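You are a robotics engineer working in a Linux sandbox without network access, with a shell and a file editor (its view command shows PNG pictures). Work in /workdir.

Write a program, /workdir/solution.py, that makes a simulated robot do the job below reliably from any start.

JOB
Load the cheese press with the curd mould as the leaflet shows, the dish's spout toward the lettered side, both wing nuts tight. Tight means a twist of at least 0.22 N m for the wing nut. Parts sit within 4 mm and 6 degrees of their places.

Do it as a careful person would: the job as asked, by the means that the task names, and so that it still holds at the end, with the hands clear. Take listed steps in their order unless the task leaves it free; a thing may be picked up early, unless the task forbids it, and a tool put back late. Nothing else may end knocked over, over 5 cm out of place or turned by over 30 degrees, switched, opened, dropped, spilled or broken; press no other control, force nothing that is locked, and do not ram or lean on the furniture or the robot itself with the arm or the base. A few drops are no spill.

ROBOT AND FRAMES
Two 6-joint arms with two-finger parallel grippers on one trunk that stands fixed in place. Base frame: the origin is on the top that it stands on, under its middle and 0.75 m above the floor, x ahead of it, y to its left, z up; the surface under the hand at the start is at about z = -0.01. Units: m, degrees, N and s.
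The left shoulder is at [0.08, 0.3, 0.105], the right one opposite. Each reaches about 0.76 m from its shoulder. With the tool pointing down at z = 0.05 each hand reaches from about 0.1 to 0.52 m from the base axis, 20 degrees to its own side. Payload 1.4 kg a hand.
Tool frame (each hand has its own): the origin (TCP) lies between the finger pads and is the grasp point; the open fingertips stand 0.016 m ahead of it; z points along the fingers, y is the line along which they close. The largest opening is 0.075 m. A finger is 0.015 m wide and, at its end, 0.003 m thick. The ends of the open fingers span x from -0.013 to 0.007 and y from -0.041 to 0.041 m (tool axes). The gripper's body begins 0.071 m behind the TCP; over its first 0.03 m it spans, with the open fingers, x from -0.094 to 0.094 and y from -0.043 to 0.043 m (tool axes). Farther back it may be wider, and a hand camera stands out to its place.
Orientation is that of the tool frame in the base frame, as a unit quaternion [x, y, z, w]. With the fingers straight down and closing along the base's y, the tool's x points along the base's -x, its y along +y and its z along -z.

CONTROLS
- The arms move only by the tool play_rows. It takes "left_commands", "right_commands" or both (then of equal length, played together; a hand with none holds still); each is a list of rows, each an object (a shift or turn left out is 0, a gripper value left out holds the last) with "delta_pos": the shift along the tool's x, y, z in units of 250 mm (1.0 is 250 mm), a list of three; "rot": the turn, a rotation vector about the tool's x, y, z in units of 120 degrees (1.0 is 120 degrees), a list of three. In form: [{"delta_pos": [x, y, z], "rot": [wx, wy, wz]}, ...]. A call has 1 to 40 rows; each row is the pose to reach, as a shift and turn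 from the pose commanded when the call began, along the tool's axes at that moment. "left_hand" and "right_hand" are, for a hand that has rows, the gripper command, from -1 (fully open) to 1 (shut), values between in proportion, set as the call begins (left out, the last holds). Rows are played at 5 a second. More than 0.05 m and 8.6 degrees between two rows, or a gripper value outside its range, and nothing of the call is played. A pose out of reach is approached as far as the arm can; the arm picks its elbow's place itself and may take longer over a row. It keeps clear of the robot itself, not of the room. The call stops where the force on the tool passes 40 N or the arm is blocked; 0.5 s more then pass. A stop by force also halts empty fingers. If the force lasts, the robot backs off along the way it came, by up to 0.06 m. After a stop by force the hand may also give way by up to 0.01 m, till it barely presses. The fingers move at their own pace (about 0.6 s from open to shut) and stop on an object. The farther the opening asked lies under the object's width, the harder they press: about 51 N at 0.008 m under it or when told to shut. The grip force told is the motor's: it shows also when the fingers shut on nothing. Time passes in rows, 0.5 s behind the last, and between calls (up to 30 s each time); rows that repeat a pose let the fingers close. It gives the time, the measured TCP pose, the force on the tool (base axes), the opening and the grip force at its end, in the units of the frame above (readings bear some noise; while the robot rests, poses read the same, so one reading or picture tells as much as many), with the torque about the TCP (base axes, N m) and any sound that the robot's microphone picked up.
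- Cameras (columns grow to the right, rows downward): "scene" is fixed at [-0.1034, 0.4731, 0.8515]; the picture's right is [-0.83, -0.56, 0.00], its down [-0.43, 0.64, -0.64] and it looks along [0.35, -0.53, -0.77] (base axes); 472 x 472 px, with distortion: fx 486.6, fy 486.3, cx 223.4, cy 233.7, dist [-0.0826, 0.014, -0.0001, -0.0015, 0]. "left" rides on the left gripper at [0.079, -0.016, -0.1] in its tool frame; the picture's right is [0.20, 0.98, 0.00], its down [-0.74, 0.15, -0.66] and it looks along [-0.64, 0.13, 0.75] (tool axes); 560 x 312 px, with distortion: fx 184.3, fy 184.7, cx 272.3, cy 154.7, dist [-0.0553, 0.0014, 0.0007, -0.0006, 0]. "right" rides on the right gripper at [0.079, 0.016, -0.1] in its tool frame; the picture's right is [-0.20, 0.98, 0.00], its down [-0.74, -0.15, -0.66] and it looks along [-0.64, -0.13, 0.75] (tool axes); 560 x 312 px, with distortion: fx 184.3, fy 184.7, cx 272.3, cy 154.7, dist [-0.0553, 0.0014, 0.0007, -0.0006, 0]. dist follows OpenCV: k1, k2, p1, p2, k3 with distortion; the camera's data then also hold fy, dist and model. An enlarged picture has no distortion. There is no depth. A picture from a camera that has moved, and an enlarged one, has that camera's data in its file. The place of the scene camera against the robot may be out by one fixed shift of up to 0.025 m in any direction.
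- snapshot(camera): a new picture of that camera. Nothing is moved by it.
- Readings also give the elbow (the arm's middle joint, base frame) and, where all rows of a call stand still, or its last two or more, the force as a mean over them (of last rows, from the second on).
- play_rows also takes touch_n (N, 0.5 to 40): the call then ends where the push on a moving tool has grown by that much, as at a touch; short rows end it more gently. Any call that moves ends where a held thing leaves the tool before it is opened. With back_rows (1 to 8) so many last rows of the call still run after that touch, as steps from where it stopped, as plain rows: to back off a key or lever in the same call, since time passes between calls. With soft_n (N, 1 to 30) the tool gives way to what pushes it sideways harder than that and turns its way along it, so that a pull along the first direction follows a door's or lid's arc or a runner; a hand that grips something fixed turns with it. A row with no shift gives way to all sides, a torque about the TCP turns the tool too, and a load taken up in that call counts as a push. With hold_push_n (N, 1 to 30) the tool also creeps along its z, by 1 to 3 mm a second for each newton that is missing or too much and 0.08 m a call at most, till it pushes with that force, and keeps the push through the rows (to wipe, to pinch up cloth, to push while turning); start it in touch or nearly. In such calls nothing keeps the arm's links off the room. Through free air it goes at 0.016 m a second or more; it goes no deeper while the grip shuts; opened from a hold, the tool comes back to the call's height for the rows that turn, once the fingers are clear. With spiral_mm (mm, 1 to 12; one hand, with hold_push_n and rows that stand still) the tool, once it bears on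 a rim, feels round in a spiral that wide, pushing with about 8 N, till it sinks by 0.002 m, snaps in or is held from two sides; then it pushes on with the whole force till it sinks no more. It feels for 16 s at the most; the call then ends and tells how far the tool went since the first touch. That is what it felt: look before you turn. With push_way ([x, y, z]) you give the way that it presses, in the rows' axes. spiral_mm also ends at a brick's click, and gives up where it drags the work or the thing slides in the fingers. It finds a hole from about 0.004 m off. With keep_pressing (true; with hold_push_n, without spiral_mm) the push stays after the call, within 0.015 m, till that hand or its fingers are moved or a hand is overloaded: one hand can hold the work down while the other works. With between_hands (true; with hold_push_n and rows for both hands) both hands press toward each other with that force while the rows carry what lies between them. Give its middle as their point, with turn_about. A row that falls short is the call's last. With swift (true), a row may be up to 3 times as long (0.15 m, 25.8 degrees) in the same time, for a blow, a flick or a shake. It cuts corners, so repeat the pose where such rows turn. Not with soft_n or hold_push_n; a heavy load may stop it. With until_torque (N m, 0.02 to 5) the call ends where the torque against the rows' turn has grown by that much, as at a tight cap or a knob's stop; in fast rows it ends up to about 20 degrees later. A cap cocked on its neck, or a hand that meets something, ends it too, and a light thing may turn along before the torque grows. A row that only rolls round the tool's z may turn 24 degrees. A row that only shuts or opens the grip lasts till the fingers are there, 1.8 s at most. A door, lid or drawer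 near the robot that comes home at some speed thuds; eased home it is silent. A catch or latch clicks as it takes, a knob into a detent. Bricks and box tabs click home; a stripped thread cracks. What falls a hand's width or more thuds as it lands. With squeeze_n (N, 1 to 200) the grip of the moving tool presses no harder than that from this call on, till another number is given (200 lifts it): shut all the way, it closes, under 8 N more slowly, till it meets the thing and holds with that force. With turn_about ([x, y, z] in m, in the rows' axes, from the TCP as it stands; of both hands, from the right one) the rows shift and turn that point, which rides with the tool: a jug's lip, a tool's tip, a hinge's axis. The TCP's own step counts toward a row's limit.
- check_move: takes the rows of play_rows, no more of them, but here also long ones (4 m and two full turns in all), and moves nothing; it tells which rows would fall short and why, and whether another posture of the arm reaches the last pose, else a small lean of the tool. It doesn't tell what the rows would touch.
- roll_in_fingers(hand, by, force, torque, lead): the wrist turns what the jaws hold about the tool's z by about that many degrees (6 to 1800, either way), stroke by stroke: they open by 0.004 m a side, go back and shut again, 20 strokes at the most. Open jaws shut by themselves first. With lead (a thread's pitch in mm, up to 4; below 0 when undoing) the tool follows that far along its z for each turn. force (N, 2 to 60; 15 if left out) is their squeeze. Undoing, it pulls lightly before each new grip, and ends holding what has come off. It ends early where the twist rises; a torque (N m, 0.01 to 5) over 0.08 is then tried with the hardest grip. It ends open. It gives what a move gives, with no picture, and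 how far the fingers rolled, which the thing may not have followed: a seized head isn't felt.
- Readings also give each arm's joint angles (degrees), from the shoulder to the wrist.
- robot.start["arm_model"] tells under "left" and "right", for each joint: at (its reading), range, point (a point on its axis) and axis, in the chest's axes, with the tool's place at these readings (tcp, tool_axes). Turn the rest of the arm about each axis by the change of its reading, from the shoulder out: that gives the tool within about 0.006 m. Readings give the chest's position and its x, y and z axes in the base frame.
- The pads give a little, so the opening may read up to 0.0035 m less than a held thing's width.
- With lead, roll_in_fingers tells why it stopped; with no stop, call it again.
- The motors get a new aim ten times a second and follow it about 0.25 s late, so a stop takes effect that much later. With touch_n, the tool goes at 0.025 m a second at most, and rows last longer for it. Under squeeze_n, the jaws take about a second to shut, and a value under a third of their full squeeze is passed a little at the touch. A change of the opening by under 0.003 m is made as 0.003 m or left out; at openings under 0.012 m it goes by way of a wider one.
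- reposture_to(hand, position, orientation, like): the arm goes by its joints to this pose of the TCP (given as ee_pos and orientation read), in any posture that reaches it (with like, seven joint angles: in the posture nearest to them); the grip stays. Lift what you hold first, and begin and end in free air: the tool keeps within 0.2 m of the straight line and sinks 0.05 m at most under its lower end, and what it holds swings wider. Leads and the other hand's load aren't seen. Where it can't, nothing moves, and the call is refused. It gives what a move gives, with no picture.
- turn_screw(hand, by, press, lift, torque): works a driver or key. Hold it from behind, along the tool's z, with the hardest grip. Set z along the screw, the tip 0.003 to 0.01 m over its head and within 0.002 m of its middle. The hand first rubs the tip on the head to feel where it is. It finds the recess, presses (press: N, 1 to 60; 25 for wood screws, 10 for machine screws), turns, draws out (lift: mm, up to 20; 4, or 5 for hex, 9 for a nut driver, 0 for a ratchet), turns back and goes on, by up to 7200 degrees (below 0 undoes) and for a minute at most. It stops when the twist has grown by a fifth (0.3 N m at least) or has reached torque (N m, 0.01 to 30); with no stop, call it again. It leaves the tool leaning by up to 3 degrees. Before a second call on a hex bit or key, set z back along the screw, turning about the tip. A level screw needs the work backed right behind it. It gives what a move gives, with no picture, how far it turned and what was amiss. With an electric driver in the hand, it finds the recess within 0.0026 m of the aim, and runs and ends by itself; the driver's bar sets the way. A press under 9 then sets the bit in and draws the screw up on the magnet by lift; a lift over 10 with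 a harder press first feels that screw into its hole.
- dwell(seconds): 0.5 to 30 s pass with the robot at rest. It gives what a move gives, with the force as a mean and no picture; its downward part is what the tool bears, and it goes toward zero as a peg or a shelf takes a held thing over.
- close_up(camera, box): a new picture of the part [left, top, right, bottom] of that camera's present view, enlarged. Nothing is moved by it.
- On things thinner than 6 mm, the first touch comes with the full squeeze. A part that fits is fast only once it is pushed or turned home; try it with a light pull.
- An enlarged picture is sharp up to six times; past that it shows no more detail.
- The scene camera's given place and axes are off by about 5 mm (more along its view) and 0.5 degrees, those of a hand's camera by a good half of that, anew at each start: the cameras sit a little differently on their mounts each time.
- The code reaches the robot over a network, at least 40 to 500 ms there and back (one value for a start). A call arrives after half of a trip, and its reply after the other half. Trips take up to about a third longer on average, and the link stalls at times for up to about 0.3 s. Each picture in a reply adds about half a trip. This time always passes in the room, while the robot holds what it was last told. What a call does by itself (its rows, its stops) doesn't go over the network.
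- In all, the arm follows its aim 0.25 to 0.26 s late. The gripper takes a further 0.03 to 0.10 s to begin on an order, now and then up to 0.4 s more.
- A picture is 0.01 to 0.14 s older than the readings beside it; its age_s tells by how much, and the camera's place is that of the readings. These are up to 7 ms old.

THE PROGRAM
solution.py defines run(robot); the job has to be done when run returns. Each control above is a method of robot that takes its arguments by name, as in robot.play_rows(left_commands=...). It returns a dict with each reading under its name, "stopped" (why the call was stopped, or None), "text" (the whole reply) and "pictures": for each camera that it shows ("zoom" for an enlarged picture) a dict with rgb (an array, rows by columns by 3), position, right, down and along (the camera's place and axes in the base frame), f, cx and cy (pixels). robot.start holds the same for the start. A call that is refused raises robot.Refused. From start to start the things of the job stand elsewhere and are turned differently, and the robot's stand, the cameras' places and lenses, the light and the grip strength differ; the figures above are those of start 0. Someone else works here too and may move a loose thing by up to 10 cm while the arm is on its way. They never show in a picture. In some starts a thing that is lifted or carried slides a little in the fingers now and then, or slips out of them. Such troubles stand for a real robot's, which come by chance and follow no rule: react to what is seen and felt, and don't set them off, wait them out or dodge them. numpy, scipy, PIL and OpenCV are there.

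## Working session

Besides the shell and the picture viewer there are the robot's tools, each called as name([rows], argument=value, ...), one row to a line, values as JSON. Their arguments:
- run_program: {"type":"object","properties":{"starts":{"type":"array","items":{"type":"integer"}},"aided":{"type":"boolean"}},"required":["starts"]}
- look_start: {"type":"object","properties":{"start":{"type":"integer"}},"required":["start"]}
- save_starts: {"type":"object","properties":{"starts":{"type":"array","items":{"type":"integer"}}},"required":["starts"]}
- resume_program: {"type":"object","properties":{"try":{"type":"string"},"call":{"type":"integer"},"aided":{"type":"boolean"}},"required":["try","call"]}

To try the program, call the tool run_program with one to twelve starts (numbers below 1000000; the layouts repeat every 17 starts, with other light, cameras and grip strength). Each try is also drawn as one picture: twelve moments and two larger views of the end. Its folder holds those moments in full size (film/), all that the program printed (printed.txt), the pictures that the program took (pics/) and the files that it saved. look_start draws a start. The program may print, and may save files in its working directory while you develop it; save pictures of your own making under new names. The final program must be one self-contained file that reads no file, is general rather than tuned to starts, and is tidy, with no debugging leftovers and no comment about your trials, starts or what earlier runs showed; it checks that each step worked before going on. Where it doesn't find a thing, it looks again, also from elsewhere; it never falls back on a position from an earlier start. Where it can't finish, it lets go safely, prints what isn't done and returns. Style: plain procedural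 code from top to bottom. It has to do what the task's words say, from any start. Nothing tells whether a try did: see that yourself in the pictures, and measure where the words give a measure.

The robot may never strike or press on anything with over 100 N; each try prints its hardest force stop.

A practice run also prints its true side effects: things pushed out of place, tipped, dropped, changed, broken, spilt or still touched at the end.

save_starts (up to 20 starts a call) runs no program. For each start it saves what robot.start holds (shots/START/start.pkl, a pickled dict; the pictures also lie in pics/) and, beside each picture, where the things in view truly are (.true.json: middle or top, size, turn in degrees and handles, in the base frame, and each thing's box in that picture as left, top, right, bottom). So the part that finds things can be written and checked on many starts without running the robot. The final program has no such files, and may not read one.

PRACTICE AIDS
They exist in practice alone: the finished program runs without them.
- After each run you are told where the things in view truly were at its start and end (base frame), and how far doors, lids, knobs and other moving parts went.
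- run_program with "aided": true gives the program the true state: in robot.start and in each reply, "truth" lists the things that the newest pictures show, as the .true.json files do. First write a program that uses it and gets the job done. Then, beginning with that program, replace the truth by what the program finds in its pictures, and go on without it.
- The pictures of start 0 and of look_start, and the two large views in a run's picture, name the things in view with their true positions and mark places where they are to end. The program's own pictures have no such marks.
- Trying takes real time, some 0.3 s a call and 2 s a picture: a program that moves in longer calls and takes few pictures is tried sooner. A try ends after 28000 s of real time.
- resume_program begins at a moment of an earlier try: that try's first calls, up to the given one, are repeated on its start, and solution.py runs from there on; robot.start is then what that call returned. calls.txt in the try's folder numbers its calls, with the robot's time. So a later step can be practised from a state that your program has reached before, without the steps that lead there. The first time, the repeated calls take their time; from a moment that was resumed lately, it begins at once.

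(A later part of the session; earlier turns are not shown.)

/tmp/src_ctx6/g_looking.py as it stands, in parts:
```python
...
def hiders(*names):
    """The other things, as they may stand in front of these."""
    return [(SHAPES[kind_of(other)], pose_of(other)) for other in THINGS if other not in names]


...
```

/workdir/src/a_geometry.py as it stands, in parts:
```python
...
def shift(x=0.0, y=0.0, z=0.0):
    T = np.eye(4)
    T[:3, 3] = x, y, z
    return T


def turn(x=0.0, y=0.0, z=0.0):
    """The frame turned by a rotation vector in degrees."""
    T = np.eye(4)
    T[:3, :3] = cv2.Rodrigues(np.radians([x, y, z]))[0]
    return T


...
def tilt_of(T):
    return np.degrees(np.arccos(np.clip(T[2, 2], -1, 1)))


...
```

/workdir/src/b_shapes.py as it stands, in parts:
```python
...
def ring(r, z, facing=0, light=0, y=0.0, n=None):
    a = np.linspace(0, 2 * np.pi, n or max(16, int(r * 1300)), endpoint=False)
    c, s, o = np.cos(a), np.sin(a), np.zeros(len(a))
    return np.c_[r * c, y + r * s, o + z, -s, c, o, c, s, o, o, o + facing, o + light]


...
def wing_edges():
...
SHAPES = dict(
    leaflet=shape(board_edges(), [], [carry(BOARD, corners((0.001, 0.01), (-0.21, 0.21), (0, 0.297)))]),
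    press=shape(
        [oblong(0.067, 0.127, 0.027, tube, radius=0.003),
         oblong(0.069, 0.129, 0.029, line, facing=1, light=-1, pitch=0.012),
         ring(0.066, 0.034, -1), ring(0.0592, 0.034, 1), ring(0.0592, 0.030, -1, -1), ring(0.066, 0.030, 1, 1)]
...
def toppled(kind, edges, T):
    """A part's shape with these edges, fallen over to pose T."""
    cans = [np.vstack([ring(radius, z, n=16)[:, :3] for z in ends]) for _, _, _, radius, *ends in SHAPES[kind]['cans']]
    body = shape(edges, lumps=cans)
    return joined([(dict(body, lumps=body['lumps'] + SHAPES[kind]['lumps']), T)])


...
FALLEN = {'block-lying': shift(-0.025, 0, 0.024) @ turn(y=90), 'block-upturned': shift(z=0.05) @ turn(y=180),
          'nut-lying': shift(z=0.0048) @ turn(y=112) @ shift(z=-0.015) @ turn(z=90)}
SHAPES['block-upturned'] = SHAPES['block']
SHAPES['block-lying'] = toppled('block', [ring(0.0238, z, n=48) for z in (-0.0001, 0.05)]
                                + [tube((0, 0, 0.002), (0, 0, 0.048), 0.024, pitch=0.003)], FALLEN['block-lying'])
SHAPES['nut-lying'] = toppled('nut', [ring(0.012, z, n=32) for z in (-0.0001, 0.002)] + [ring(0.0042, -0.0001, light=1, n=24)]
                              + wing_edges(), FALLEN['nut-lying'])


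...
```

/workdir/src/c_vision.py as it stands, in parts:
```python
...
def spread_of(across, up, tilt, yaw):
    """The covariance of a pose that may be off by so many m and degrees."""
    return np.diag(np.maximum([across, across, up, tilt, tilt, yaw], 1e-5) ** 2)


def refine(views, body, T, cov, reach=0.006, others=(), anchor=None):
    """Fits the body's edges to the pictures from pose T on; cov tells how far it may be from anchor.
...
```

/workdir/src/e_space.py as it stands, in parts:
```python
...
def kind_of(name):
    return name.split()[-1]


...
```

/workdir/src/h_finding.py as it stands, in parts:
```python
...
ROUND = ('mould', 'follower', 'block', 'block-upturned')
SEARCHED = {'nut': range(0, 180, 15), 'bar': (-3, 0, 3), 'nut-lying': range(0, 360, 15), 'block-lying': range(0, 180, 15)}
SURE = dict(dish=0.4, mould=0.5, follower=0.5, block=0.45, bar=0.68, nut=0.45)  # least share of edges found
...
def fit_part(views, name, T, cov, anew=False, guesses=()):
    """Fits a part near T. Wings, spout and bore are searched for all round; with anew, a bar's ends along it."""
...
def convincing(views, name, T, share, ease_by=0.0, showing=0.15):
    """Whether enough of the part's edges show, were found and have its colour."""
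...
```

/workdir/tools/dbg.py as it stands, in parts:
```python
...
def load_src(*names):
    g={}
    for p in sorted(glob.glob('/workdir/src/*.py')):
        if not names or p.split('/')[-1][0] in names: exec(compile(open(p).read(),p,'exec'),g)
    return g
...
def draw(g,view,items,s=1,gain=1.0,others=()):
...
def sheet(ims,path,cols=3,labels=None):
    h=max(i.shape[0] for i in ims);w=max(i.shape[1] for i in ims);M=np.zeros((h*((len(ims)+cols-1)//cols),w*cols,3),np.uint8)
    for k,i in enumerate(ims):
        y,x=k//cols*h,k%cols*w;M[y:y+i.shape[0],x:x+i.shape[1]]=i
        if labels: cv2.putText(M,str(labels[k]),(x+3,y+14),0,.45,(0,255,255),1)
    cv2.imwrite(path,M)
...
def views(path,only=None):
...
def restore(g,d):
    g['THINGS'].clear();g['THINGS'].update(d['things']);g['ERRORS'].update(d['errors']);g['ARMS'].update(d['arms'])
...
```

```bash
cd /workdir && for s in 0 2 3 4 6 7 12 13 14 15; do echo "== $s"; grep -E "DROP|BEFORE|AFTER|TROUBLE|raised|take .*-|Error|FOUND" runs/030_start$s/log.txt | sed -e 's/pressure //g; s/wing //g' | cut -c1-230; done
```

```text
== 0
[  90.0] DROP first nut 0.15 [(0, [8.0, 17.0, 2.0]), (0, [52.0, -104.0, 2.0])]
[ 119.1] DROP block 0.15 [(180, [39.0, 76.0, 15.0])]
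[ 163.7] DROP second nut 0.09 [(0, [-33.0, 139.0, 2.0]), (0, [11.0, 17.0, 2.0])]
[ 177.3] BEFORE [('block', 180, [0.211, -0.17, 0.015]), ('nut', 0, [0.37, -0.167, 0.002]), ('nut', 0, [0.414, -0.289, 0.002])]
[ 177.3] FOUND [('block-upturned', '[ 200.9 -188.8    0. ] y-0.0 t0.0'), ('first nut', '[ 359.2 -184.5    0. ] y116.5 t0.0'), ('second nut', '[ 403.1 -307.1    0. ] y44.2 t0.0')]
[ 177.3] raised block-upturned 3.8 [ 210.  -480.    22.4] y0.0 t80.0
[ 208.1] take block-upturned True
[ 226.6] FOUND [('first nut', '[ 359.2 -184.5    0. ] y116.5 t0.0'), ('second nut', '[ 403.1 -307.1    0. ] y44.2 t0.0'), ('block-lying', '[ 189.6 -479.9    0. ] y0.5 t0.0')]
[ 226.6] raised block-lying 3.5 [ 150.  -540.    23.8] y-20.0 t75.0
[ 249.2] take block-lying True
[ 282.7] FOUND [('first nut', '[ 359.2 -184.5    0. ] y116.5 t0.0'), ('second nut', '[ 403.1 -307.1    0. ] y44.2 t0.0'), ('block', '[ 126.3 -533.8    0. ] y-0.7 t0.0')]
[ 304.0] AFTER [('block', 0, [0.138, -0.513, 0.015]), ('nut', 0, [0.37, -0.167, 0.002]), ('nut', 0, [0.414, -0.289, 0.002])]
== 2
[  91.2] DROP first nut 0.07 [(0, [-61.0, 248.0, 7.0]), (0, [10.0, -3.0, 7.0])]
[ 114.5] DROP block 0.06 [(142, [-99.0, -60.0, 29.0])]
[ 170.0] DROP second nut 0.11 [(0, [14.0, -3.0, 7.0]), (0, [82.0, -255.0, 7.0])]
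[ 183.1] BEFORE [('block', 142, [0.236, -0.189, 0.029]), ('nut', 0, [0.214, 0.044, 0.007]), ('nut', 0, [0.282, -0.208, 0.007])]
[ 268.8] FOUND [('first nut', '[201.9  48.5   0. ] y120.5 t0.0'), ('second nut', '[ 269.1 -204.     0. ] y146.6 t0.0'), ('block-lying', '[436.3 175.    0. ] y100.8 t0.0')]
[ 268.8] raised block-lying 9.6 [150.  180.   -1.2] y180.0 t0.0
[ 302.7] take block-lying False
[ 398.9] FOUND [('first nut', '[201.9  48.5   0. ] y120.5 t0.0'), ('second nut', '[ 269.1 -204.     0. ] y146.6 t0.0'), ('block', '[432.2 225.5   0. ] y109.0 t0.0')]
[ 425.9] AFTER [('block', 142, [0.236, -0.189, 0.029]), ('nut', 0, [0.214, 0.044, 0.007]), ('nut', 0, [0.282, -0.208, 0.007])]
== 3
[ 108.2] DROP first nut 0.15 [(0, [157.0, -25.0, 10.0]), (0, [-28.0, -6.0, 10.0])]
[ 144.8] DROP block 0.13 [(90, [84.0, -59.0, 22.0])]
[ 183.6] DROP second nut 0.11 [(0, [15.0, -44.0, 10.0]), (0, [-213.0, 12.0, 10.0])]
[ 198.4] BEFORE [('block', 90, [0.498, -0.499, 0.022]), ('nut', 0, [0.41, -0.738, 0.01]), ('nut', 0, [0.182, -0.681, 0.01])]
[ 198.4] FOUND [('first nut', '[ 210.6 -674.     0. ] y110.5 t0.0'), ('second nut', '[ 438.3 -730.7    0. ] y49.3 t0.0'), ('block-lying', '[ 530.3 -489.     0. ] y-21.7 t0.0')]
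[ 198.4] raised block-lying 13.1 [ 150.  -480.    -1.2] y-160.0 t0.0
[ 306.2] take block-lying True
[ 330.9] FOUND [('first nut', '[ 210.6 -674.     0. ] y110.5 t0.0'), ('second nut', '[ 438.3 -730.7    0. ] y49.3 t0.0'), ('block-lying', '[ 155.1 -475.3    0. ] y-159.6 t0.0')]
[ 330.9] raised block-lying 3.5 [ 150.  -540.    23.8] y-20.0 t75.0
[ 362.0] take block-lying True
[ 386.1] FOUND [('first nut', '[ 210.6 -674.     0. ] y110.5 t0.0'), ('second nut', '[ 438.3 -730.7    0. ] y49.3 t0.0'), ('block', '[ 116.6 -530.     0. ] y57.7 t0.0')]
[ 409.2] AFTER [('block', 0, [0.087, -0.539, 0.023]), ('nut', 0, [0.41, -0.738, 0.01]), ('nut', 0, [0.182, -0.681, 0.01])]
== 4
[  76.3] DROP first nut 0.09 [(180, [-18.0, 41.0, 9.0]), (0, [15.0, -388.0, 9.0])]
[ 117.1] DROP block 0.07 [(90, [-132.0, -13.0, 21.0])]
[ 153.9] DROP second nut 0.11 []
[ 162.4] BEFORE []
[1001.7] TROUBLE the first nut is nowhere to be seen
[1020.1] AFTER []
== 6
[  96.9] DROP first nut 0.09 [(0, [286.0, 74.0, 9.0]), (0, [14.0, 4.0, 9.0])]
[ 132.1] DROP block 0.15 [(180, [94.0, -2.0, 22.0])]
[ 162.2] BEFORE [('block', 180, [0.493, -0.254, 0.022]), ('nut', 0, [0.398, -0.201, 0.009]), ('nut', 0, [0.157, -0.199, 0.009])]
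[ 162.2] FOUND [('block-upturned', '[ 481.  -266.4    0. ] y-0.0 t0.0'), ('first nut', '[ 144.9 -207.6    0. ] y-34.1 t0.0'), ('second nut', '[ 384.9 -209.9    0. ] y45.8 t0.0')]
[ 162.2] raised block-upturned 11.4 [ 210. -300.    0.] y-80.0 t0.0
[ 220.3] take block-upturned True
[ 238.6] FOUND [('first nut', '[ 144.9 -207.6    0. ] y-34.1 t0.0'), ('second nut', '[ 384.9 -209.9    0. ] y45.8 t0.0'), ('block', '[ 210.6 -299.4    0. ] y91.0 t0.0')]
[ 260.1] AFTER [('block', 180, [0.223, -0.288, 0.022]), ('nut', 0, [0.398, -0.201, 0.009]), ('nut', 0, [0.157, -0.199, 0.009])]
== 7
[  94.4] DROP block 0.14 [(90, [8.0, 62.0, 17.0])]
[ 124.1] DROP second nut 0.07 [(0, [-56.0, 93.0, 5.0]), (0, [3.0, 10.0, 5.0])]
[ 133.2] BEFORE [('block', 90, [0.141, -0.355, 0.017]), ('nut', 0, [0.112, -0.098, 0.005]), ('nut', 0, [0.171, -0.181, 0.005])]
[ 133.2] FOUND [('first nut', '[ 106.8 -109.4    0. ] y-41.4 t0.0'), ('second nut', '[ 165.6 -193.     0. ] y75.7 t0.0'), ('block-lying', '[ 134.2 -369.9    0. ] y88.2 t0.0')]
[ 133.2] raised block-lying 12.7 [ 210.  -360.    -1.2] y100.0 t0.0
[ 153.0] raised block-lying 14.1 [ 210.  -420.    -1.2] y-120.0 t0.0
[ 156.7] raised block-lying 17.2 [ 210.  -420.    -1.2] y-140.0 t0.0
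[ 160.6] raised block-lying 17.7 [ 210.  -420.    -1.2] y-100.0 t0.0
[ 164.4] raised block-lying 20.1 [ 210.  -420.    -1.2] y-120.0 t0.0
[ 168.3] raised block-lying 21.3 [ 210.  -420.    -1.2] y-140.0 t0.0
[ 172.2] raised block-lying 22.3 [ 210.  -420.    -1.2] y-100.0 t0.0
[ 176.2] raised block-lying 25.2 [ 210.  -420.    -1.2] y-120.0 t0.0
[ 180.1] raised block-lying 25.8 [ 210.  -420.    -1.2] y-140.0 t0.0
[ 184.1] raised block-lying 26.8 [ 210.  -420.    -1.2] y-100.0 t0.0
[ 188.0] raised block-lying 29.8 [ 210.  -420.    -1.2] y-140.0 t0.0
[ 191.9] raised block-lying 30.3 [ 210.  -420.    -1.2] y-120.0 t0.0
[ 195.9] raised block-lying 32.5 [ 210.  -420.    -1.2] y-100.0 t0.0
[ 199.8] raised block-lying 33.9 [ 210.  -420.    -1.2] y-140.0 t0.0
[ 203.7] raised block-lying 35.0 [ 210.  -420.    -1.2] y-120.0 t0.0
[ 207.5] raised block-lying 37.1 [ 210.  -420.    -1.2] y-100.0 t0.0
[ 211.6] raised block-lying 38.2 [ 210.  -420.    -1.2] y-140.0 t0.0
[ 215.5] raised block-lying 39.5 [ 210.  -420.    -1.2] y-120.0 t0.0
[ 219.4] raised block-lying 41.2 [ 210.  -420.    -1.2] y-100.0 t0.0
[ 223.2] raised block-lying 42.7 [ 210.  -420.    -1.2] y-140.0 t0.0
[ 227.2] raised block-lying 43.5 [ 210.  -420.    -1.2] y-120.0 t0.0
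[ 231.0] raised block-lying 45.7 [ 210.  -420.    -1.2] y-100.0 t0.0
[ 234.8] raised block-lying 46.8 [ 210.  -420.    -1.2] y-140.0 t0.0
[ 238.5] raised block-lying 48.0 [ 210.  -420.    -1.2] y-120.0 t0.0
[ 242.2] raised block-lying 49.8 [ 210.  -420.    -1.2] y-100.0 t0.0
[ 242.2] TROUBLE the block-lying is out of reach
[ 242.2] FOUND [('first nut', '[ 106.8 -109.4    0. ] y-41.4 t0.0'), ('second nut', '[ 165.6 -193.     0. ] y75.7 t0.0'), ('block-lying', '[ 134.2 -369.9    0. ] y88.2 t0.0')]
[ 242.2] raised block-lying 49.8 [ 210.  -420.    -1.2] y-100.0 t0.0
[ 242.2] TROUBLE the block-lying is out of reach
[ 242.2] FOUND [('first nut', '[ 106.8 -109.4    0. ] y-41.4 t0.0'), ('second nut', '[ 165.6 -193.     0. ] y75.7 t0.0'), ('block-lying', '[ 134.2 -369.9    0. ] y88.2 t0.0')]
[ 242.2] raised block-lying 49.8 [ 210.  -420.    -1.2] y-100.0 t0.0
[ 242.2] TROUBLE the block-lying is out of reach
[ 242.2] FOUND [('first nut', '[ 106.8 -109.4    0. ] y-41.4 t0.0'), ('second nut', '[ 165.6 -193.     0. ] y75.7 t0.0'), ('block-lying', '[ 134.2 -369.9    0. ] y88.2 t0.0')]
[ 242.2] raised block-lying 49.8 [ 210.  -420.    -1.2] y-100.0 t0.0
[ 242.2] TROUBLE the block-lying is out of reach
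[ 242.2] FOUND [('first nut', '[ 106.8 -109.4    0. ] y-41.4 t0.0'), ('second nut', '[ 165.6 -193.     0. ] y75.7 t0.0'), ('block-lying', '[ 134.2 -369.9    0. ] y88.2 t0.0')]
[ 242.2] raised block-lying 49.8 [ 210.  -420.    -1.2] y-100.0 t0.0
[ 242.2] TROUBLE the block-lying is out of reach
[ 242.2] FOUND [('first nut', '[ 106.8 -109.4    0. ] y-41.4 t0.0'), ('second nut', '[ 165.6 -193.     0. ] y75.7 t0.0'), ('block-lying', '[ 134.2 -369.9    0. ] y88.2 t0.0')]
[ 242.2] raised block-lying 49.8 [ 210.  -420.    -1.2] y-100.0 t0.0
[ 242.2] TROUBLE the block-lying is out of reach
[ 242.2] FOUND [('first nut', '[ 106.8 -109.4    0. ] y-41.4 t0.0'), ('second nut', '[ 165.6 -193.     0. ] y75.7 t0.0'), ('block-lying', '[ 134.2 -369.9    0. ] y88.2 t0.0')]
[ 242.2] raised block-lying 49.8 [ 210.  -420.    -1.2] y-100.0 t0.0
[ 242.2] TROUBLE the block-lying is out of reach
[ 242.2] AFTER [('block', 90, [0.141, -0.355, 0.017]), ('nut', 0, [0.112, -0.098, 0.005]), ('nut', 0, [0.171, -0.181, 0.005])]
== 12
[ 136.6] DROP first nut 0.15 [(0, [-328.0, 328.0, 6.0]), (112, [-25.0, -27.0, 3.0])]
[ 197.5] DROP block 0.11 [(89, [40.0, 128.0, 19.0])]
[ 249.3] DROP second nut 0.13 [(0, [-1.0, -6.0, 6.0]), (112, [302.0, -362.0, 3.0])]
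[ 269.8] BEFORE [('block', 89, [0.514, 0.11, 0.019]), ('nut', 0, [0.055, 0.08, 0.006]), ('nut', 112, [0.358, -0.276, 0.003])]
[ 282.9] FOUND [('block-lying', '[516.4 113.1   0. ] y125.9 t0.0'), ('first nut', '[53.7 78.9  0. ] y61.9 t0.0'), ('second nut', '[54.9 77.5  0. ] y62.0 t0.0')]
[ 282.9] raised block-lying 20.1 [390.  240.   -1.2] y160.0 t0.0
[ 368.9] take block-lying True
[ 399.8] FOUND [('first nut', '[53.7 78.9  0. ] y61.9 t0.0'), ('second nut', '[54.9 77.5  0. ] y62.0 t0.0'), ('block-lying', '[393.1 246.    0. ] y-19.7 t0.0')]
[ 399.8] raised block-lying 6.2 [330.  420.   22.1] y-20.0 t65.0
[ 429.6] take block-lying True
[ 446.9] FOUND [('first nut', '[53.7 78.9  0. ] y61.9 t0.0'), ('second nut', '[54.9 77.5  0. ] y62.0 t0.0'), ('block', '[290.5 428.8   0. ] y-0.0 t0.0')]
[ 459.1] AFTER [('block', 0, [0.283, 0.42, 0.02]), ('nut', 0, [0.055, 0.08, 0.006]), ('nut', 112, [0.358, -0.276, 0.003])]
== 13
[  72.1] DROP first nut 0.15 [(0, [-255.0, 66.0, 5.0]), (0, [2.0, -10.0, 5.0])]
[  97.3] DROP block 0.07 [(90, [-67.0, -7.0, 17.0])]
[ 122.2] DROP second nut 0.05 [(0, [-0.0, -4.0, 5.0]), (0, [258.0, -84.0, 5.0])]
[ 134.0] BEFORE [('block', 90, [0.363, -0.311, 0.017]), ('nut', 0, [0.063, -0.143, 0.005]), ('nut', 0, [0.321, -0.223, 0.005])]
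[ 134.0] FOUND [('first nut', '[ 319.9 -214.1    0. ] y46.8 t0.0'), ('second nut', '[  62.  -135.3    0. ] y9.8 t0.0'), ('block-lying', '[ 362.5 -300.4    0. ] y-176.4 t0.0')]
[ 134.0] raised block-lying 3.0 [ 210.  -180.    24.4] y100.0 t80.0
[ 169.0] take block-lying True
[ 199.6] FOUND [('first nut', '[ 319.9 -214.1    0. ] y46.8 t0.0'), ('second nut', '[  62.  -135.3    0. ] y9.8 t0.0'), ('block', '[ 208.8 -197.8    0. ] y-0.7 t0.0')]
[ 219.3] AFTER [('block', 0, [0.216, -0.209, 0.018]), ('nut', 0, [0.063, -0.143, 0.005]), ('nut', 0, [0.321, -0.223, 0.005])]
== 14
[ 108.6] DROP block 0.07 [(90, [167.0, 432.0, -721.0])]
[ 139.4] DROP second nut 0.13 [(0, [-204.0, -20.0, 7.0]), (0, [-5.0, -24.0, 7.0])]
[ 151.1] BEFORE [('nut', 0, [0.193, -0.18, 0.007]), ('nut', 0, [0.392, -0.185, 0.007])]
[ 180.2] FOUND [('first nut', '[ 198.  -155.7    0. ] y57.2 t0.0'), ('second nut', '[ 397.1 -160.8    0. ] y37.3 t0.0'), ('block-lying', '[  67.  -140.8    0. ] y91.1 t0.0')]
[ 180.2] raised block-lying 14.3 [ 270.  -240.    -1.2] y0.0 t0.0
[ 204.2] raised block-lying 14.3 [ 270.  -240.    -1.2] y180.0 t0.0
[ 208.7] raised block-lying 14.4 [150.  120.   22.1] y-120.0 t65.0
[ 252.0] take block-lying False
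[ 331.5] FOUND [('first nut', '[ 198.  -155.7    0. ] y57.2 t0.0'), ('second nut', '[ 397.1 -160.8    0. ] y37.3 t0.0'), ('block-lying', '[251.2 -59.8   0. ] y-0.8 t0.0')]
[ 331.5] raised block-lying 55.4 [150.  -60.   23.1] y120.0 t70.0
[ 331.5] TROUBLE the block-lying is out of reach
[ 331.5] FOUND [('first nut', '[ 198.  -155.7    0. ] y57.2 t0.0'), ('second nut', '[ 397.1 -160.8    0. ] y37.3 t0.0'), ('block-lying', '[251.2 -59.8   0. ] y-0.8 t0.0')]
[ 331.5] raised block-lying 55.4 [150.  -60.   23.1] y120.0 t70.0
[ 331.5] TROUBLE the block-lying is out of reach
[ 331.5] FOUND [('first nut', '[ 198.  -155.7    0. ] y57.2 t0.0'), ('second nut', '[ 397.1 -160.8    0. ] y37.3 t0.0'), ('block-lying', '[251.2 -59.8   0. ] y-0.8 t0.0')]
[ 331.5] raised block-lying 55.4 [150.  -60.   23.1] y120.0 t70.0
[ 331.5] TROUBLE the block-lying is out of reach
[ 331.5] FOUND [('first nut', '[ 198.  -155.7    0. ] y57.2 t0.0'), ('second nut', '[ 397.1 -160.8    0. ] y37.3 t0.0'), ('block-lying', '[251.2 -59.8   0. ] y-0.8 t0.0')]
[ 331.5] raised block-lying 55.4 [150.  -60.   23.1] y120.0 t70.0
[ 331.5] TROUBLE the block-lying is out of reach
[ 331.5] FOUND [('first nut', '[ 198.  -155.7    0. ] y57.2 t0.0'), ('second nut', '[ 397.1 -160.8    0. ] y37.3 t0.0'), ('block-lying', '[251.2 -59.8   0. ] y-0.8 t0.0')]
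[ 331.5] raised block-lying 55.4 [150.  -60.   23.1] y120.0 t70.0
[ 331.5] TROUBLE the block-lying is out of reach
[ 331.5] FOUND [('first nut', '[ 198.  -155.7    0. ] y57.2 t0.0'), ('second nut', '[ 397.1 -160.8    0. ] y37.3 t0.0'), ('block-lying', '[251.2 -59.8   0. ] y-0.8 t0.0')]
[ 331.5] raised block-lying 55.4 [150.  -60.   23.1] y120.0 t70.0
[ 331.5] TROUBLE the block-lying is out of reach
[ 377.0] AFTER [('nut', 0, [0.193, -0.18, 0.007]), ('nut', 0, [0.392, -0.185, 0.007])]
== 15
[  73.0] DROP first nut 0.12 [(0, [50.0, -43.0, 6.0]), (0, [-180.0, -236.0, 5.0])]
[ 124.4] DROP block 0.16 [(90, [24.0, -2.0, 18.0])]
[ 155.1] DROP second nut 0.05 [(0, [241.0, 184.0, 6.0]), (0, [11.0, -10.0, 6.0])]
[ 168.0] BEFORE [('block', 90, [0.188, -0.133, 0.018]), ('nut', 0, [0.499, 0.068, 0.006]), ('nut', 0, [0.269, -0.126, 0.006])]
[ 168.0] FOUND [('first nut', '[488.8  76.9   0. ] y87.4 t0.0'), ('second nut', '[ 258.3 -116.2    0. ] y45.2 t0.0'), ('block-lying', '[ 178.4 -121.8    0. ] y57.2 t0.0')]
[ 168.0] raised block-lying 4.6 [ 270.  -240.    23.1] y-40.0 t70.0
[ 215.0] take block-lying True
[ 251.9] FOUND [('first nut', '[488.8  76.9   0. ] y87.4 t0.0'), ('second nut', '[ 258.3 -116.2    0. ] y45.2 t0.0'), ('block', '[ 235.5 -224.7    0. ] y-0.4 t0.0')]
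[ 271.4] AFTER [('block', 0, [0.246, -0.23, 0.019]), ('nut', 0, [0.499, 0.068, 0.006]), ('nut', 0, [0.269, -0.126, 0.006])]
```

```bash
cd /workdir && awk -F'[][]' '$2>150 && $2<260' runs/030_start4/log.txt | cut -c1-170 | head -70; cat tools/show.py
```

```text
[ 153.9] DROP second nut 0.11 []
[ 162.4] travel right q[-130.   12.   67.   82.   90.   -0.] miss [-0.8  0.9 -1.6  0.3 -0.3 -0.3]
[ 162.4] forget first nut
[ 162.4] forget block
[ 162.4] forget second nut
[ 162.4] CHECKPOINT dropped call 71
[ 162.4] BEFORE []
[ 162.4]  fit_part #28 block share 0.10 step [-0.6  2.6 -0.4 -0.  -0.1  0. ]
[ 162.4]   bore_shows None
[ 162.4]   bore_shows False
[ 162.4]  fit_part #28 block-lying share 0.11 step [ -2.5  -0.6  -0.5   0.   -0.1 154.6]
[ 162.4] recognise scene block []
[ 162.4]  fit_part #29 block share 0.18 step [ 4.5 -5.3  2.5  0.   0.  -0. ]
[ 162.4]   bore_shows None
[ 162.4]   bore_shows None
[ 162.4]  fit_part #29 block-lying share 0.33 step [ 7.6 -0.3  2.  -0.   0.  90.1]
[ 162.4] recognise scene block []
[ 162.4]  fit_part #30 block share 0.12 step [-0.4  4.9 -1.2 -0.   0.  -0. ]
[ 162.4]   bore_shows None
[ 162.4]   bore_shows False
[ 162.4]  fit_part #30 block-lying share 0.23 step [ -6.4  -7.4   2.   -0.3   0.2 173.7]
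[ 162.4] recognise scene block []
[ 162.4]  fit_part #31 first nut share 0.16 step [ -2.2  -3.3   1.    0.1  -0.1 123. ]
[ 162.4]  fit_part #31 first nut-lying share 0.20 step [  0.    4.7  -2.6  -0.    0.  107.2]
[ 162.4] recognise scene first nut []
[ 162.4]  fit_part #32 first nut share 0.82 step [ 6.3  0.3 -0.1 -0.   0.   0.8]
[ 162.4]  fit_part #32 first nut-lying share 0.82 step [  4.7  -2.7   1.3   0.    0.  -20.1]
[ 162.4] recognise scene first nut []
[ 162.4]  fit_part #33 first nut share 0.22 step [-7.9 -4.7 -0.2  0.  -0.  47.7]
[ 162.4]  fit_part #33 first nut-lying share 0.24 step [  5.1  -9.1   2.6  -0.   -0.  -58. ]
[ 162.4] recognise scene first nut []
[ 162.4]  fit_part #34 second nut share 0.16 step [ -1.8  -3.4   1.1   0.1  -0.  123.9]
[ 162.4]  fit_part #34 second nut-lying share 0.21 step [  0.1   4.8  -2.4  -0.    0.  106.9]
[ 162.4] recognise scene second nut []
[ 162.4]  fit_part #35 second nut share 0.81 step [ 6.3  0.3 -0.1 -0.   0.   1.1]
[ 162.4]  fit_part #35 second nut-lying share 0.82 step [  4.3  -2.9   1.3   0.    0.  -31.9]
[ 162.4] recognise scene second nut []
[ 162.4]  fit_part #36 second nut share 0.22 step [-7.9 -4.7 -0.3  0.  -0.  47.7]
[ 162.4]  fit_part #36 second nut-lying share 0.24 step [-2.9  3.2 -1.7  0.  -0.  56.9]
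[ 162.4] recognise scene second nut []
[ 162.4]  fit_part #37 block share 0.10 step [-11.1   3.3  -4.2   0.   -0.   -0. ]
[ 162.4]   bore_shows None
[ 162.4]   bore_shows False
[ 162.4]  fit_part #37 block-lying share 0.31 step [-2.7  1.6 -1.4 -0.  -0.   1.2]
[ 162.4] recognise scene block []
[ 162.4]  fit_part #38 block share 0.03 step [-2.4  0.5 -0.6  0.  -0.  -0. ]
[ 162.4]   bore_shows None
[ 162.4]   bore_shows None
[ 162.4]  fit_part #38 block-lying share 0.05 step [-5.1  0.6 -1.3 -0.  -0.   0.8]
[ 162.4] recognise scene block []
[ 162.4]  fit_part #39 block share 0.09 step [-7.1  8.9 -5.8 -0.  -0.   0. ]
[ 162.4]   bore_shows None
[ 162.4]   bore_shows None
[ 162.4]  fit_part #39 block-lying share 0.25 step [-5.  -0.7 -0.   0.  -0.   0.9]
[ 162.4] recognise scene block []
[ 185.7] travel right q[-93.   5.  99.  82.  72.  71.] miss [ 1.4  2.5 -4.1  1.2  0.4  0.4]
[ 185.7]  fit_part #41 block share 0.08 step [-0.6 -1.   0.1  0.  -0.1  0. ]
[ 185.7]   bore_shows None
[ 185.7]   bore_shows False
[ 185.7]  fit_part #41 block-lying share 0.12 step [ -2.7  -0.3  -0.8   0.    0.  134.6]
[ 185.7] recognise scene block []
[ 185.7]  fit_part #42 block share 0.17 step [ 4.4 -5.3  2.6  0.   0.  -0. ]
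[ 185.7]   bore_shows None
[ 185.7]   bore_shows None
[ 185.7]  fit_part #42 block-lying share 0.34 step [ 7.4 -1.8  2.3  0.   0.  90. ]
[ 185.7] recognise scene block []
[ 185.7]  fit_part #43 block share 0.13 step [-0.4  4.8 -1.3 -0.   0.  -0. ]
[ 185.7]   bore_shows False
[ 185.7]   bore_shows None
[ 185.7]  fit_part #43 block-lying share 0.23 step [ -6.4  -7.3   2.1  -0.   -0.  173.5]
"""show.py run n n n ... [-c cols] [-s scale] [-raw]: the kept views with their fits (prior not drawn)"""
import sys;sys.path.insert(0,'/workdir/tools')
from dbg import *
import os
if os.path.exists("/tmp/a.png"): os.remove("/tmp/a.png")
a=sys.argv[1:];opt=lambda k,d:(float(a.pop(a.index(k)+1)),a.remove(k))[0] if k in a else d
cols=int(opt('-c',2));sc=opt('-s',1);raw=opt('-raw',0);gain=opt('-g',1)
g=load_src();V=views('/workdir/runs/'+a[0],set(map(int,a[1:])));ims=[];L=[]
for n in map(int,a[1:]):
    d=V[n];v=d['view'];fits=d.get('fits') or []
    im=draw(g,v,[] if raw else [(f[0] if isinstance(f[0],dict) else g['kind_of'](f[0]),v['T']@g['inv'](f[5])@f[3]) for f in fits[-3:]],gain=gain)
    ims.append(cv2.resize(im,None,fx=sc,fy=sc,interpolation=cv2.INTER_AREA if sc<1 else cv2.INTER_CUBIC));L.append('%d %s'%(n,' '.join('%s %.2f'%(f[0] if isinstance(f[0],str) else '',f[4]) for f in fits)))
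sheet(ims,'/tmp/a.png',cols,L);print(ims[0].shape)
```

View /workdir/runs/030_start4/film.png

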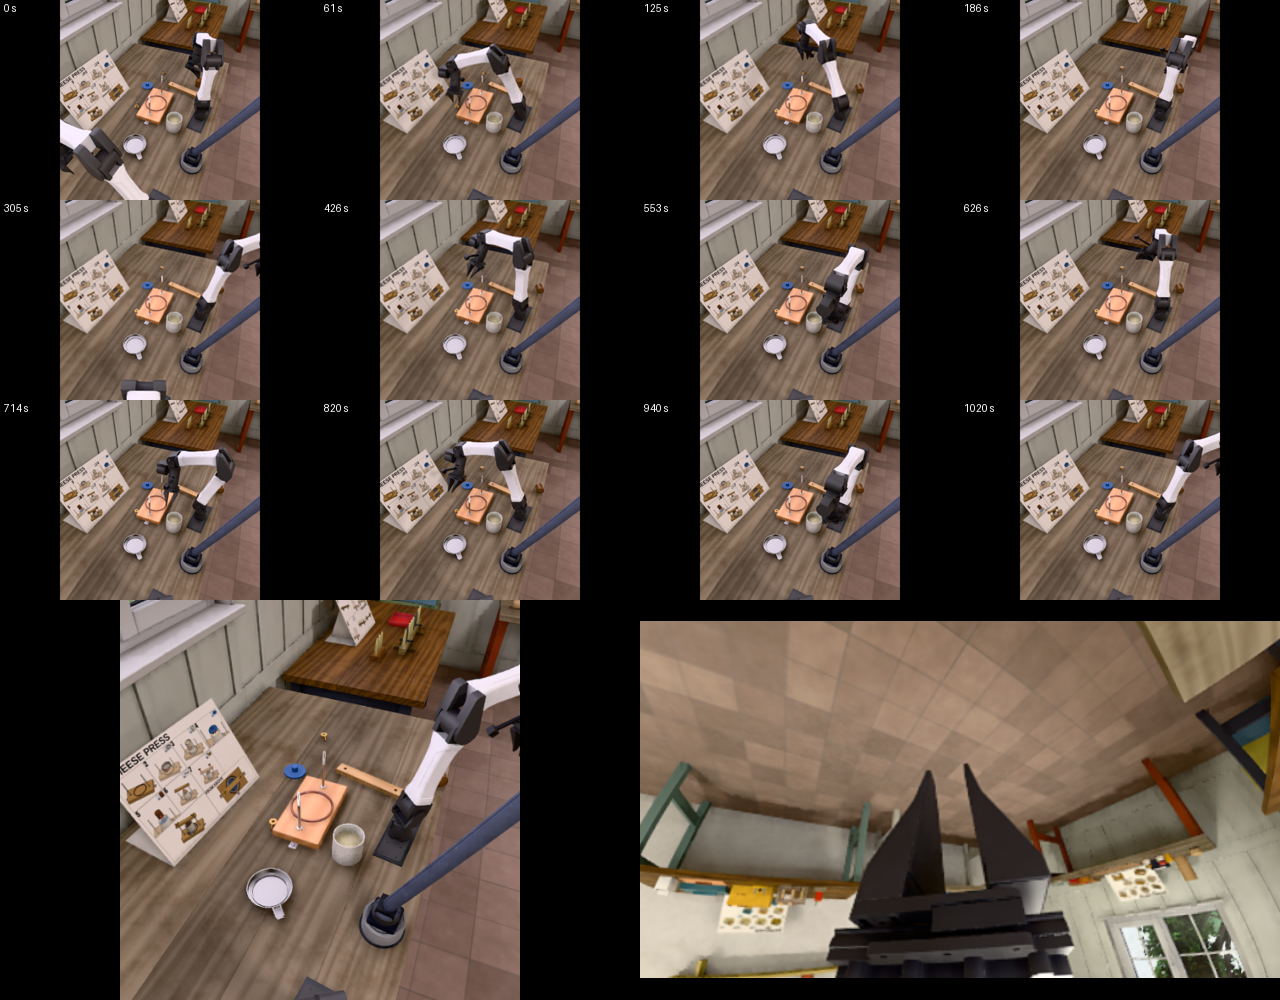

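```bash
cd /workdir && awk -F'[][]' '$2>238 && $2<239' runs/030_start6/log.txt | cut -c1-150; grep -E "nut-lying share" runs/030_start12/log.txt | awk -F'[][]' '$2>260' | cut -c1-120; grep -E "CHECKPOINT" runs/030_start*/log.txt
```

```text
[ 238.6] glide right True miss [ 0.2  0.9 -0.3 -0.   0.2  0.2] F[ 0. -2. -2.]
[ 238.6] forget block-upturned
[ 238.6]  fit_part #39 block share 0.20 step [-1.3  0.2 -0.7 -0.   0.  -0. ]
[ 238.6]   bore_shows None
[ 238.6]   bore_shows None
[ 238.6]  fit_part #39 block-lying share 0.13 step [ 7.4 -6.9  2.6 -0.   0.  60.8]
[ 238.6] recognise scene block []
[ 238.6]  fit_part #40 block share 0.11 step [-0.5  3.8 -2.   0.  -0.   0. ]
[ 238.6]   bore_shows None
[ 238.6]   bore_shows False
[ 238.6]  fit_part #40 block-lying share 0.10 step [ 3.7 -1.1  1.  -0.1  0.  89.3]
[ 238.6] recognise scene block []
[ 238.6]  fit_part #41 block share 0.16 step [-1.6 -1.1  0.5 -0.   0.  -0. ]
[ 238.6]   bore_shows None
[ 238.6]   bore_shows None
[ 238.6]  fit_part #41 block-lying share 0.33 step [11.6  4.5 -1.   0.1  0.  94.1]
[ 238.6] recognise scene block []
[ 238.6]  fit_part #42 block share 0.60 step [-0.   0.2 -1.8 -0.1  0.2 -0. ]
[ 238.6]   bore_shows None
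[ 238.6]   bore_shows False
[ 238.6]  fit_part #42 block-lying share 0.52 step [ 0.1  0.2 -0.5  0.   0.   4.8]
[ 238.6]  bore_shows None
[ 238.6] recognise scene block [('block', '[ 210.6 -299.4    0. ] y91.0 t0.0')]
[ 238.6] FOUND [('first nut', '[ 144.9 -207.6    0. ] y-34.1 t0.0'), ('second nut', '[ 384.9 -209.9    0. ] y45.8 t0.0'), ('block', '[ 210.6 -299.4   
[ 269.8]  fit_part #49 first nut-lying share 0.44 step [   0.2   -7.8   -2.4    0.     0.1 -129.5]
[ 269.8]  fit_part #50 second nut-lying share 0.44 step [   0.2   -7.8   -2.5    0.     0.2 -129.4]
[ 282.9]  fit_part #52 first nut-lying share 0.43 step [  -2.    -6.1   -0.8    0.    -0.1 -130.2]
[ 282.9]  fit_part #53 second nut-lying share 0.44 step [  -2.    -6.1   -0.8    0.    -0.1 -130.4]
[ 282.9]  fit_part #55 first nut-lying share 0.14 step [-19.5 -21.6 -19.2  -2.2  -0.1  31.3]
[ 282.9]  fit_part #56 second nut-lying share 0.15 step [-19.7 -21.4 -19.3  -2.4   0.   32.6]
runs/030_start0/log.txt:[ 177.3] CHECKPOINT dropped call 73
runs/030_start12/log.txt:[ 269.8] CHECKPOINT dropped call 110
runs/030_start13/log.txt:[ 134.0] CHECKPOINT dropped call 67
runs/030_start14/log.txt:[ 151.1] CHECKPOINT dropped call 66
runs/030_start15/log.txt:[ 168.0] CHECKPOINT dropped call 75
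runs/030_start2/log.txt:[ 183.1] CHECKPOINT dropped call 78
runs/030_start3/log.txt:[ 198.4] CHECKPOINT dropped call 70
runs/030_start4/log.txt:[ 162.4] CHECKPOINT dropped call 71
runs/030_start6/log.txt:[ 162.2] CHECKPOINT dropped call 64
runs/030_start7/log.txt:[ 133.2] CHECKPOINT dropped call 61
```

```bash
cd /workdir && python3 - <<'E'
import sys;sys.path.insert(0,'tools');from sub import *
sub('src/b_shapes.py',
("""          'nut-lying': shift(z=0.0048) @ turn(y=112) @ shift(z=-0.015) @ turn(z=90)}
""","""          'nut-lying': shift(z=0.0048) @ turn(y=112) @ shift(z=-0.015) @ turn(z=90),
          'nut-upturned': shift(z=0.0233) @ turn(y=180) @ turn(z=90)}
"""),
("""SHAPES['nut-lying'] = toppled('nut', [ring(0.012, z, n=32) for z in (-0.0001, 0.002)] + [ring(0.0042, -0.0001, light=1, n=24)]
                              + wing_edges(), FALLEN['nut-lying'])
""","""SHAPES.update({kind: toppled('nut', [ring(0.012, -0.0001, n=32), ring(0.012, 0.002, n=32), ring(0.0042, -0.0001, light=1, n=24)]
                             + wing_edges(), FALLEN[kind]) for kind in ('nut-lying', 'nut-upturned')})
"""))
sub('src/h_finding.py',("SEARCHED = {'nut': range(0, 180, 15), 'bar': (-3, 0, 3), 'nut-lying': range(0, 360, 15), 'block-lying': range(0, 180, 15)}",
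"""SEARCHED = {'bar': (-3, 0, 3), 'nut': range(0, 180, 15), 'nut-lying': range(0, 360, 15), 'nut-upturned': range(0, 180, 15),
            'block-lying': range(0, 180, 15)}"""))
E
cat > /tmp/t.py <<'E'
import sys,time;sys.path.insert(0,'/workdir/tools')
from dbg import *
g=load_src();globals().update({k:v for k,v in g.items() if k not in('mm',)});ims=[];L=[]
for r,ns in (('030_start12',[49]),('030_start4',[31,33])):
    V=views('/workdir/runs/'+r,ns)
    for n in ns:
        d=V[n];name,T=d['fits'][0][:2];restore(g,d);v=d['view']
        for guise in (name+'-lying',name+'-upturned'):
            f,s,_=fit_part([v],guise,T,spread_of(.005,.003,.3,90),anew=True)
            ims.append(draw(g,v,[(kind_of(guise),f)]));L.append('%s %.2f %s'%(guise,s,convincing([v],guise,f,s)))
        ims.append(draw(g,v,[]));L.append('')
sheet([cv2.resize(i,(400,400)) for i in ims],'/tmp/a.png',3,L)
E
python3 /tmp/t.py
```

```text
(no output)
```

View /tmp/a.png

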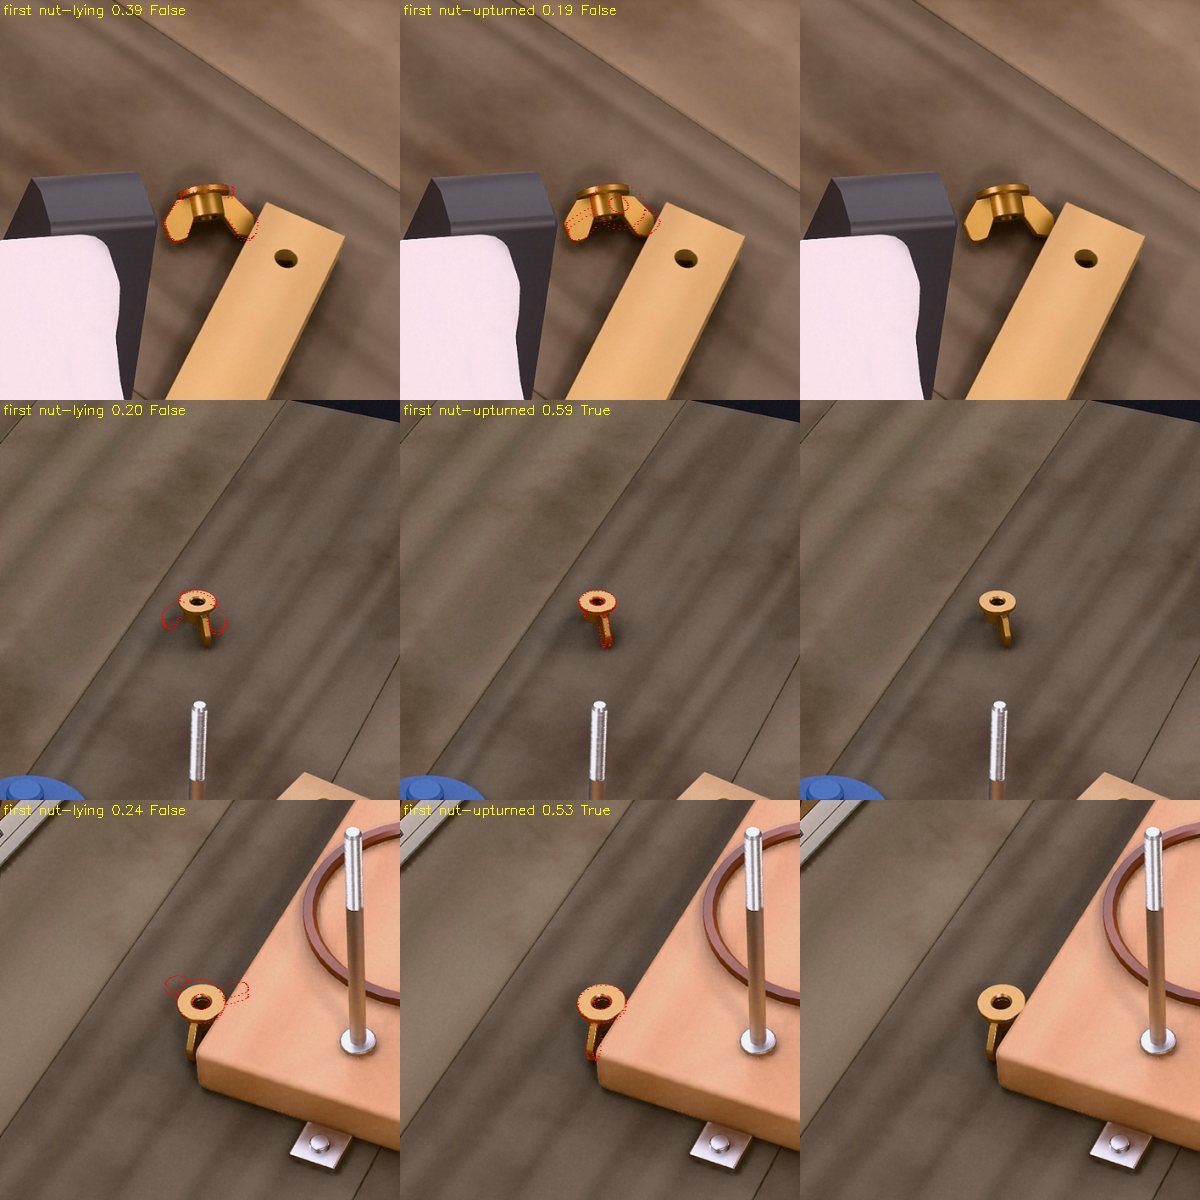

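```bash
cd /workdir && cat > /tmp/t.py <<'E'
import sys,time;sys.path.insert(0,'/workdir/tools')
from dbg import *
g=load_src();globals().update({k:v for k,v in g.items() if k not in('mm',)});ims=[];L=[]
V=views('/workdir/runs/030_start12',[49]);d=V[49];name,T=d['fits'][0][:2];restore(g,d);v=d['view'];guise=name+'-lying'
for extra in ([],[ring(0.0078,.013,n=24),ring(.0042,.013,n=16)]):
  SHAPES['nut-lying']=toppled('nut',[ring(0.012, -0.0001, n=32), ring(0.012, 0.002, n=32), ring(0.0042, -0.0001, light=1, n=24)]+extra+wing_edges(), FALLEN['nut-lying'])
  f,s,_=fit_part([v],guise,T,spread_of(.005,.003,.3,90),anew=True)
  for k in range(3):
    im=draw(g,v,[('nut-lying',f)],4);ims.append(im[800:1200,720:1270]);L.append('%.2f tilt %.1f z %.1f'%(s,tilt_of(f@FALLEN['nut-lying']),f[2,3]*1e3))
    f,s,_=max((refine([v],SHAPES['nut-lying'],f@shift(x)@turn(z=a),spread_of(.005,.003,.3 if k==0 else 10,20),.002,hiders()) for a in(-6,0,6) for x in (-.0015,0,.0015)),key=lambda r:r[1])
sheet(ims,'/tmp/a.png',3,L)
E
python3 /tmp/t.py
```

```text
(no output)
```

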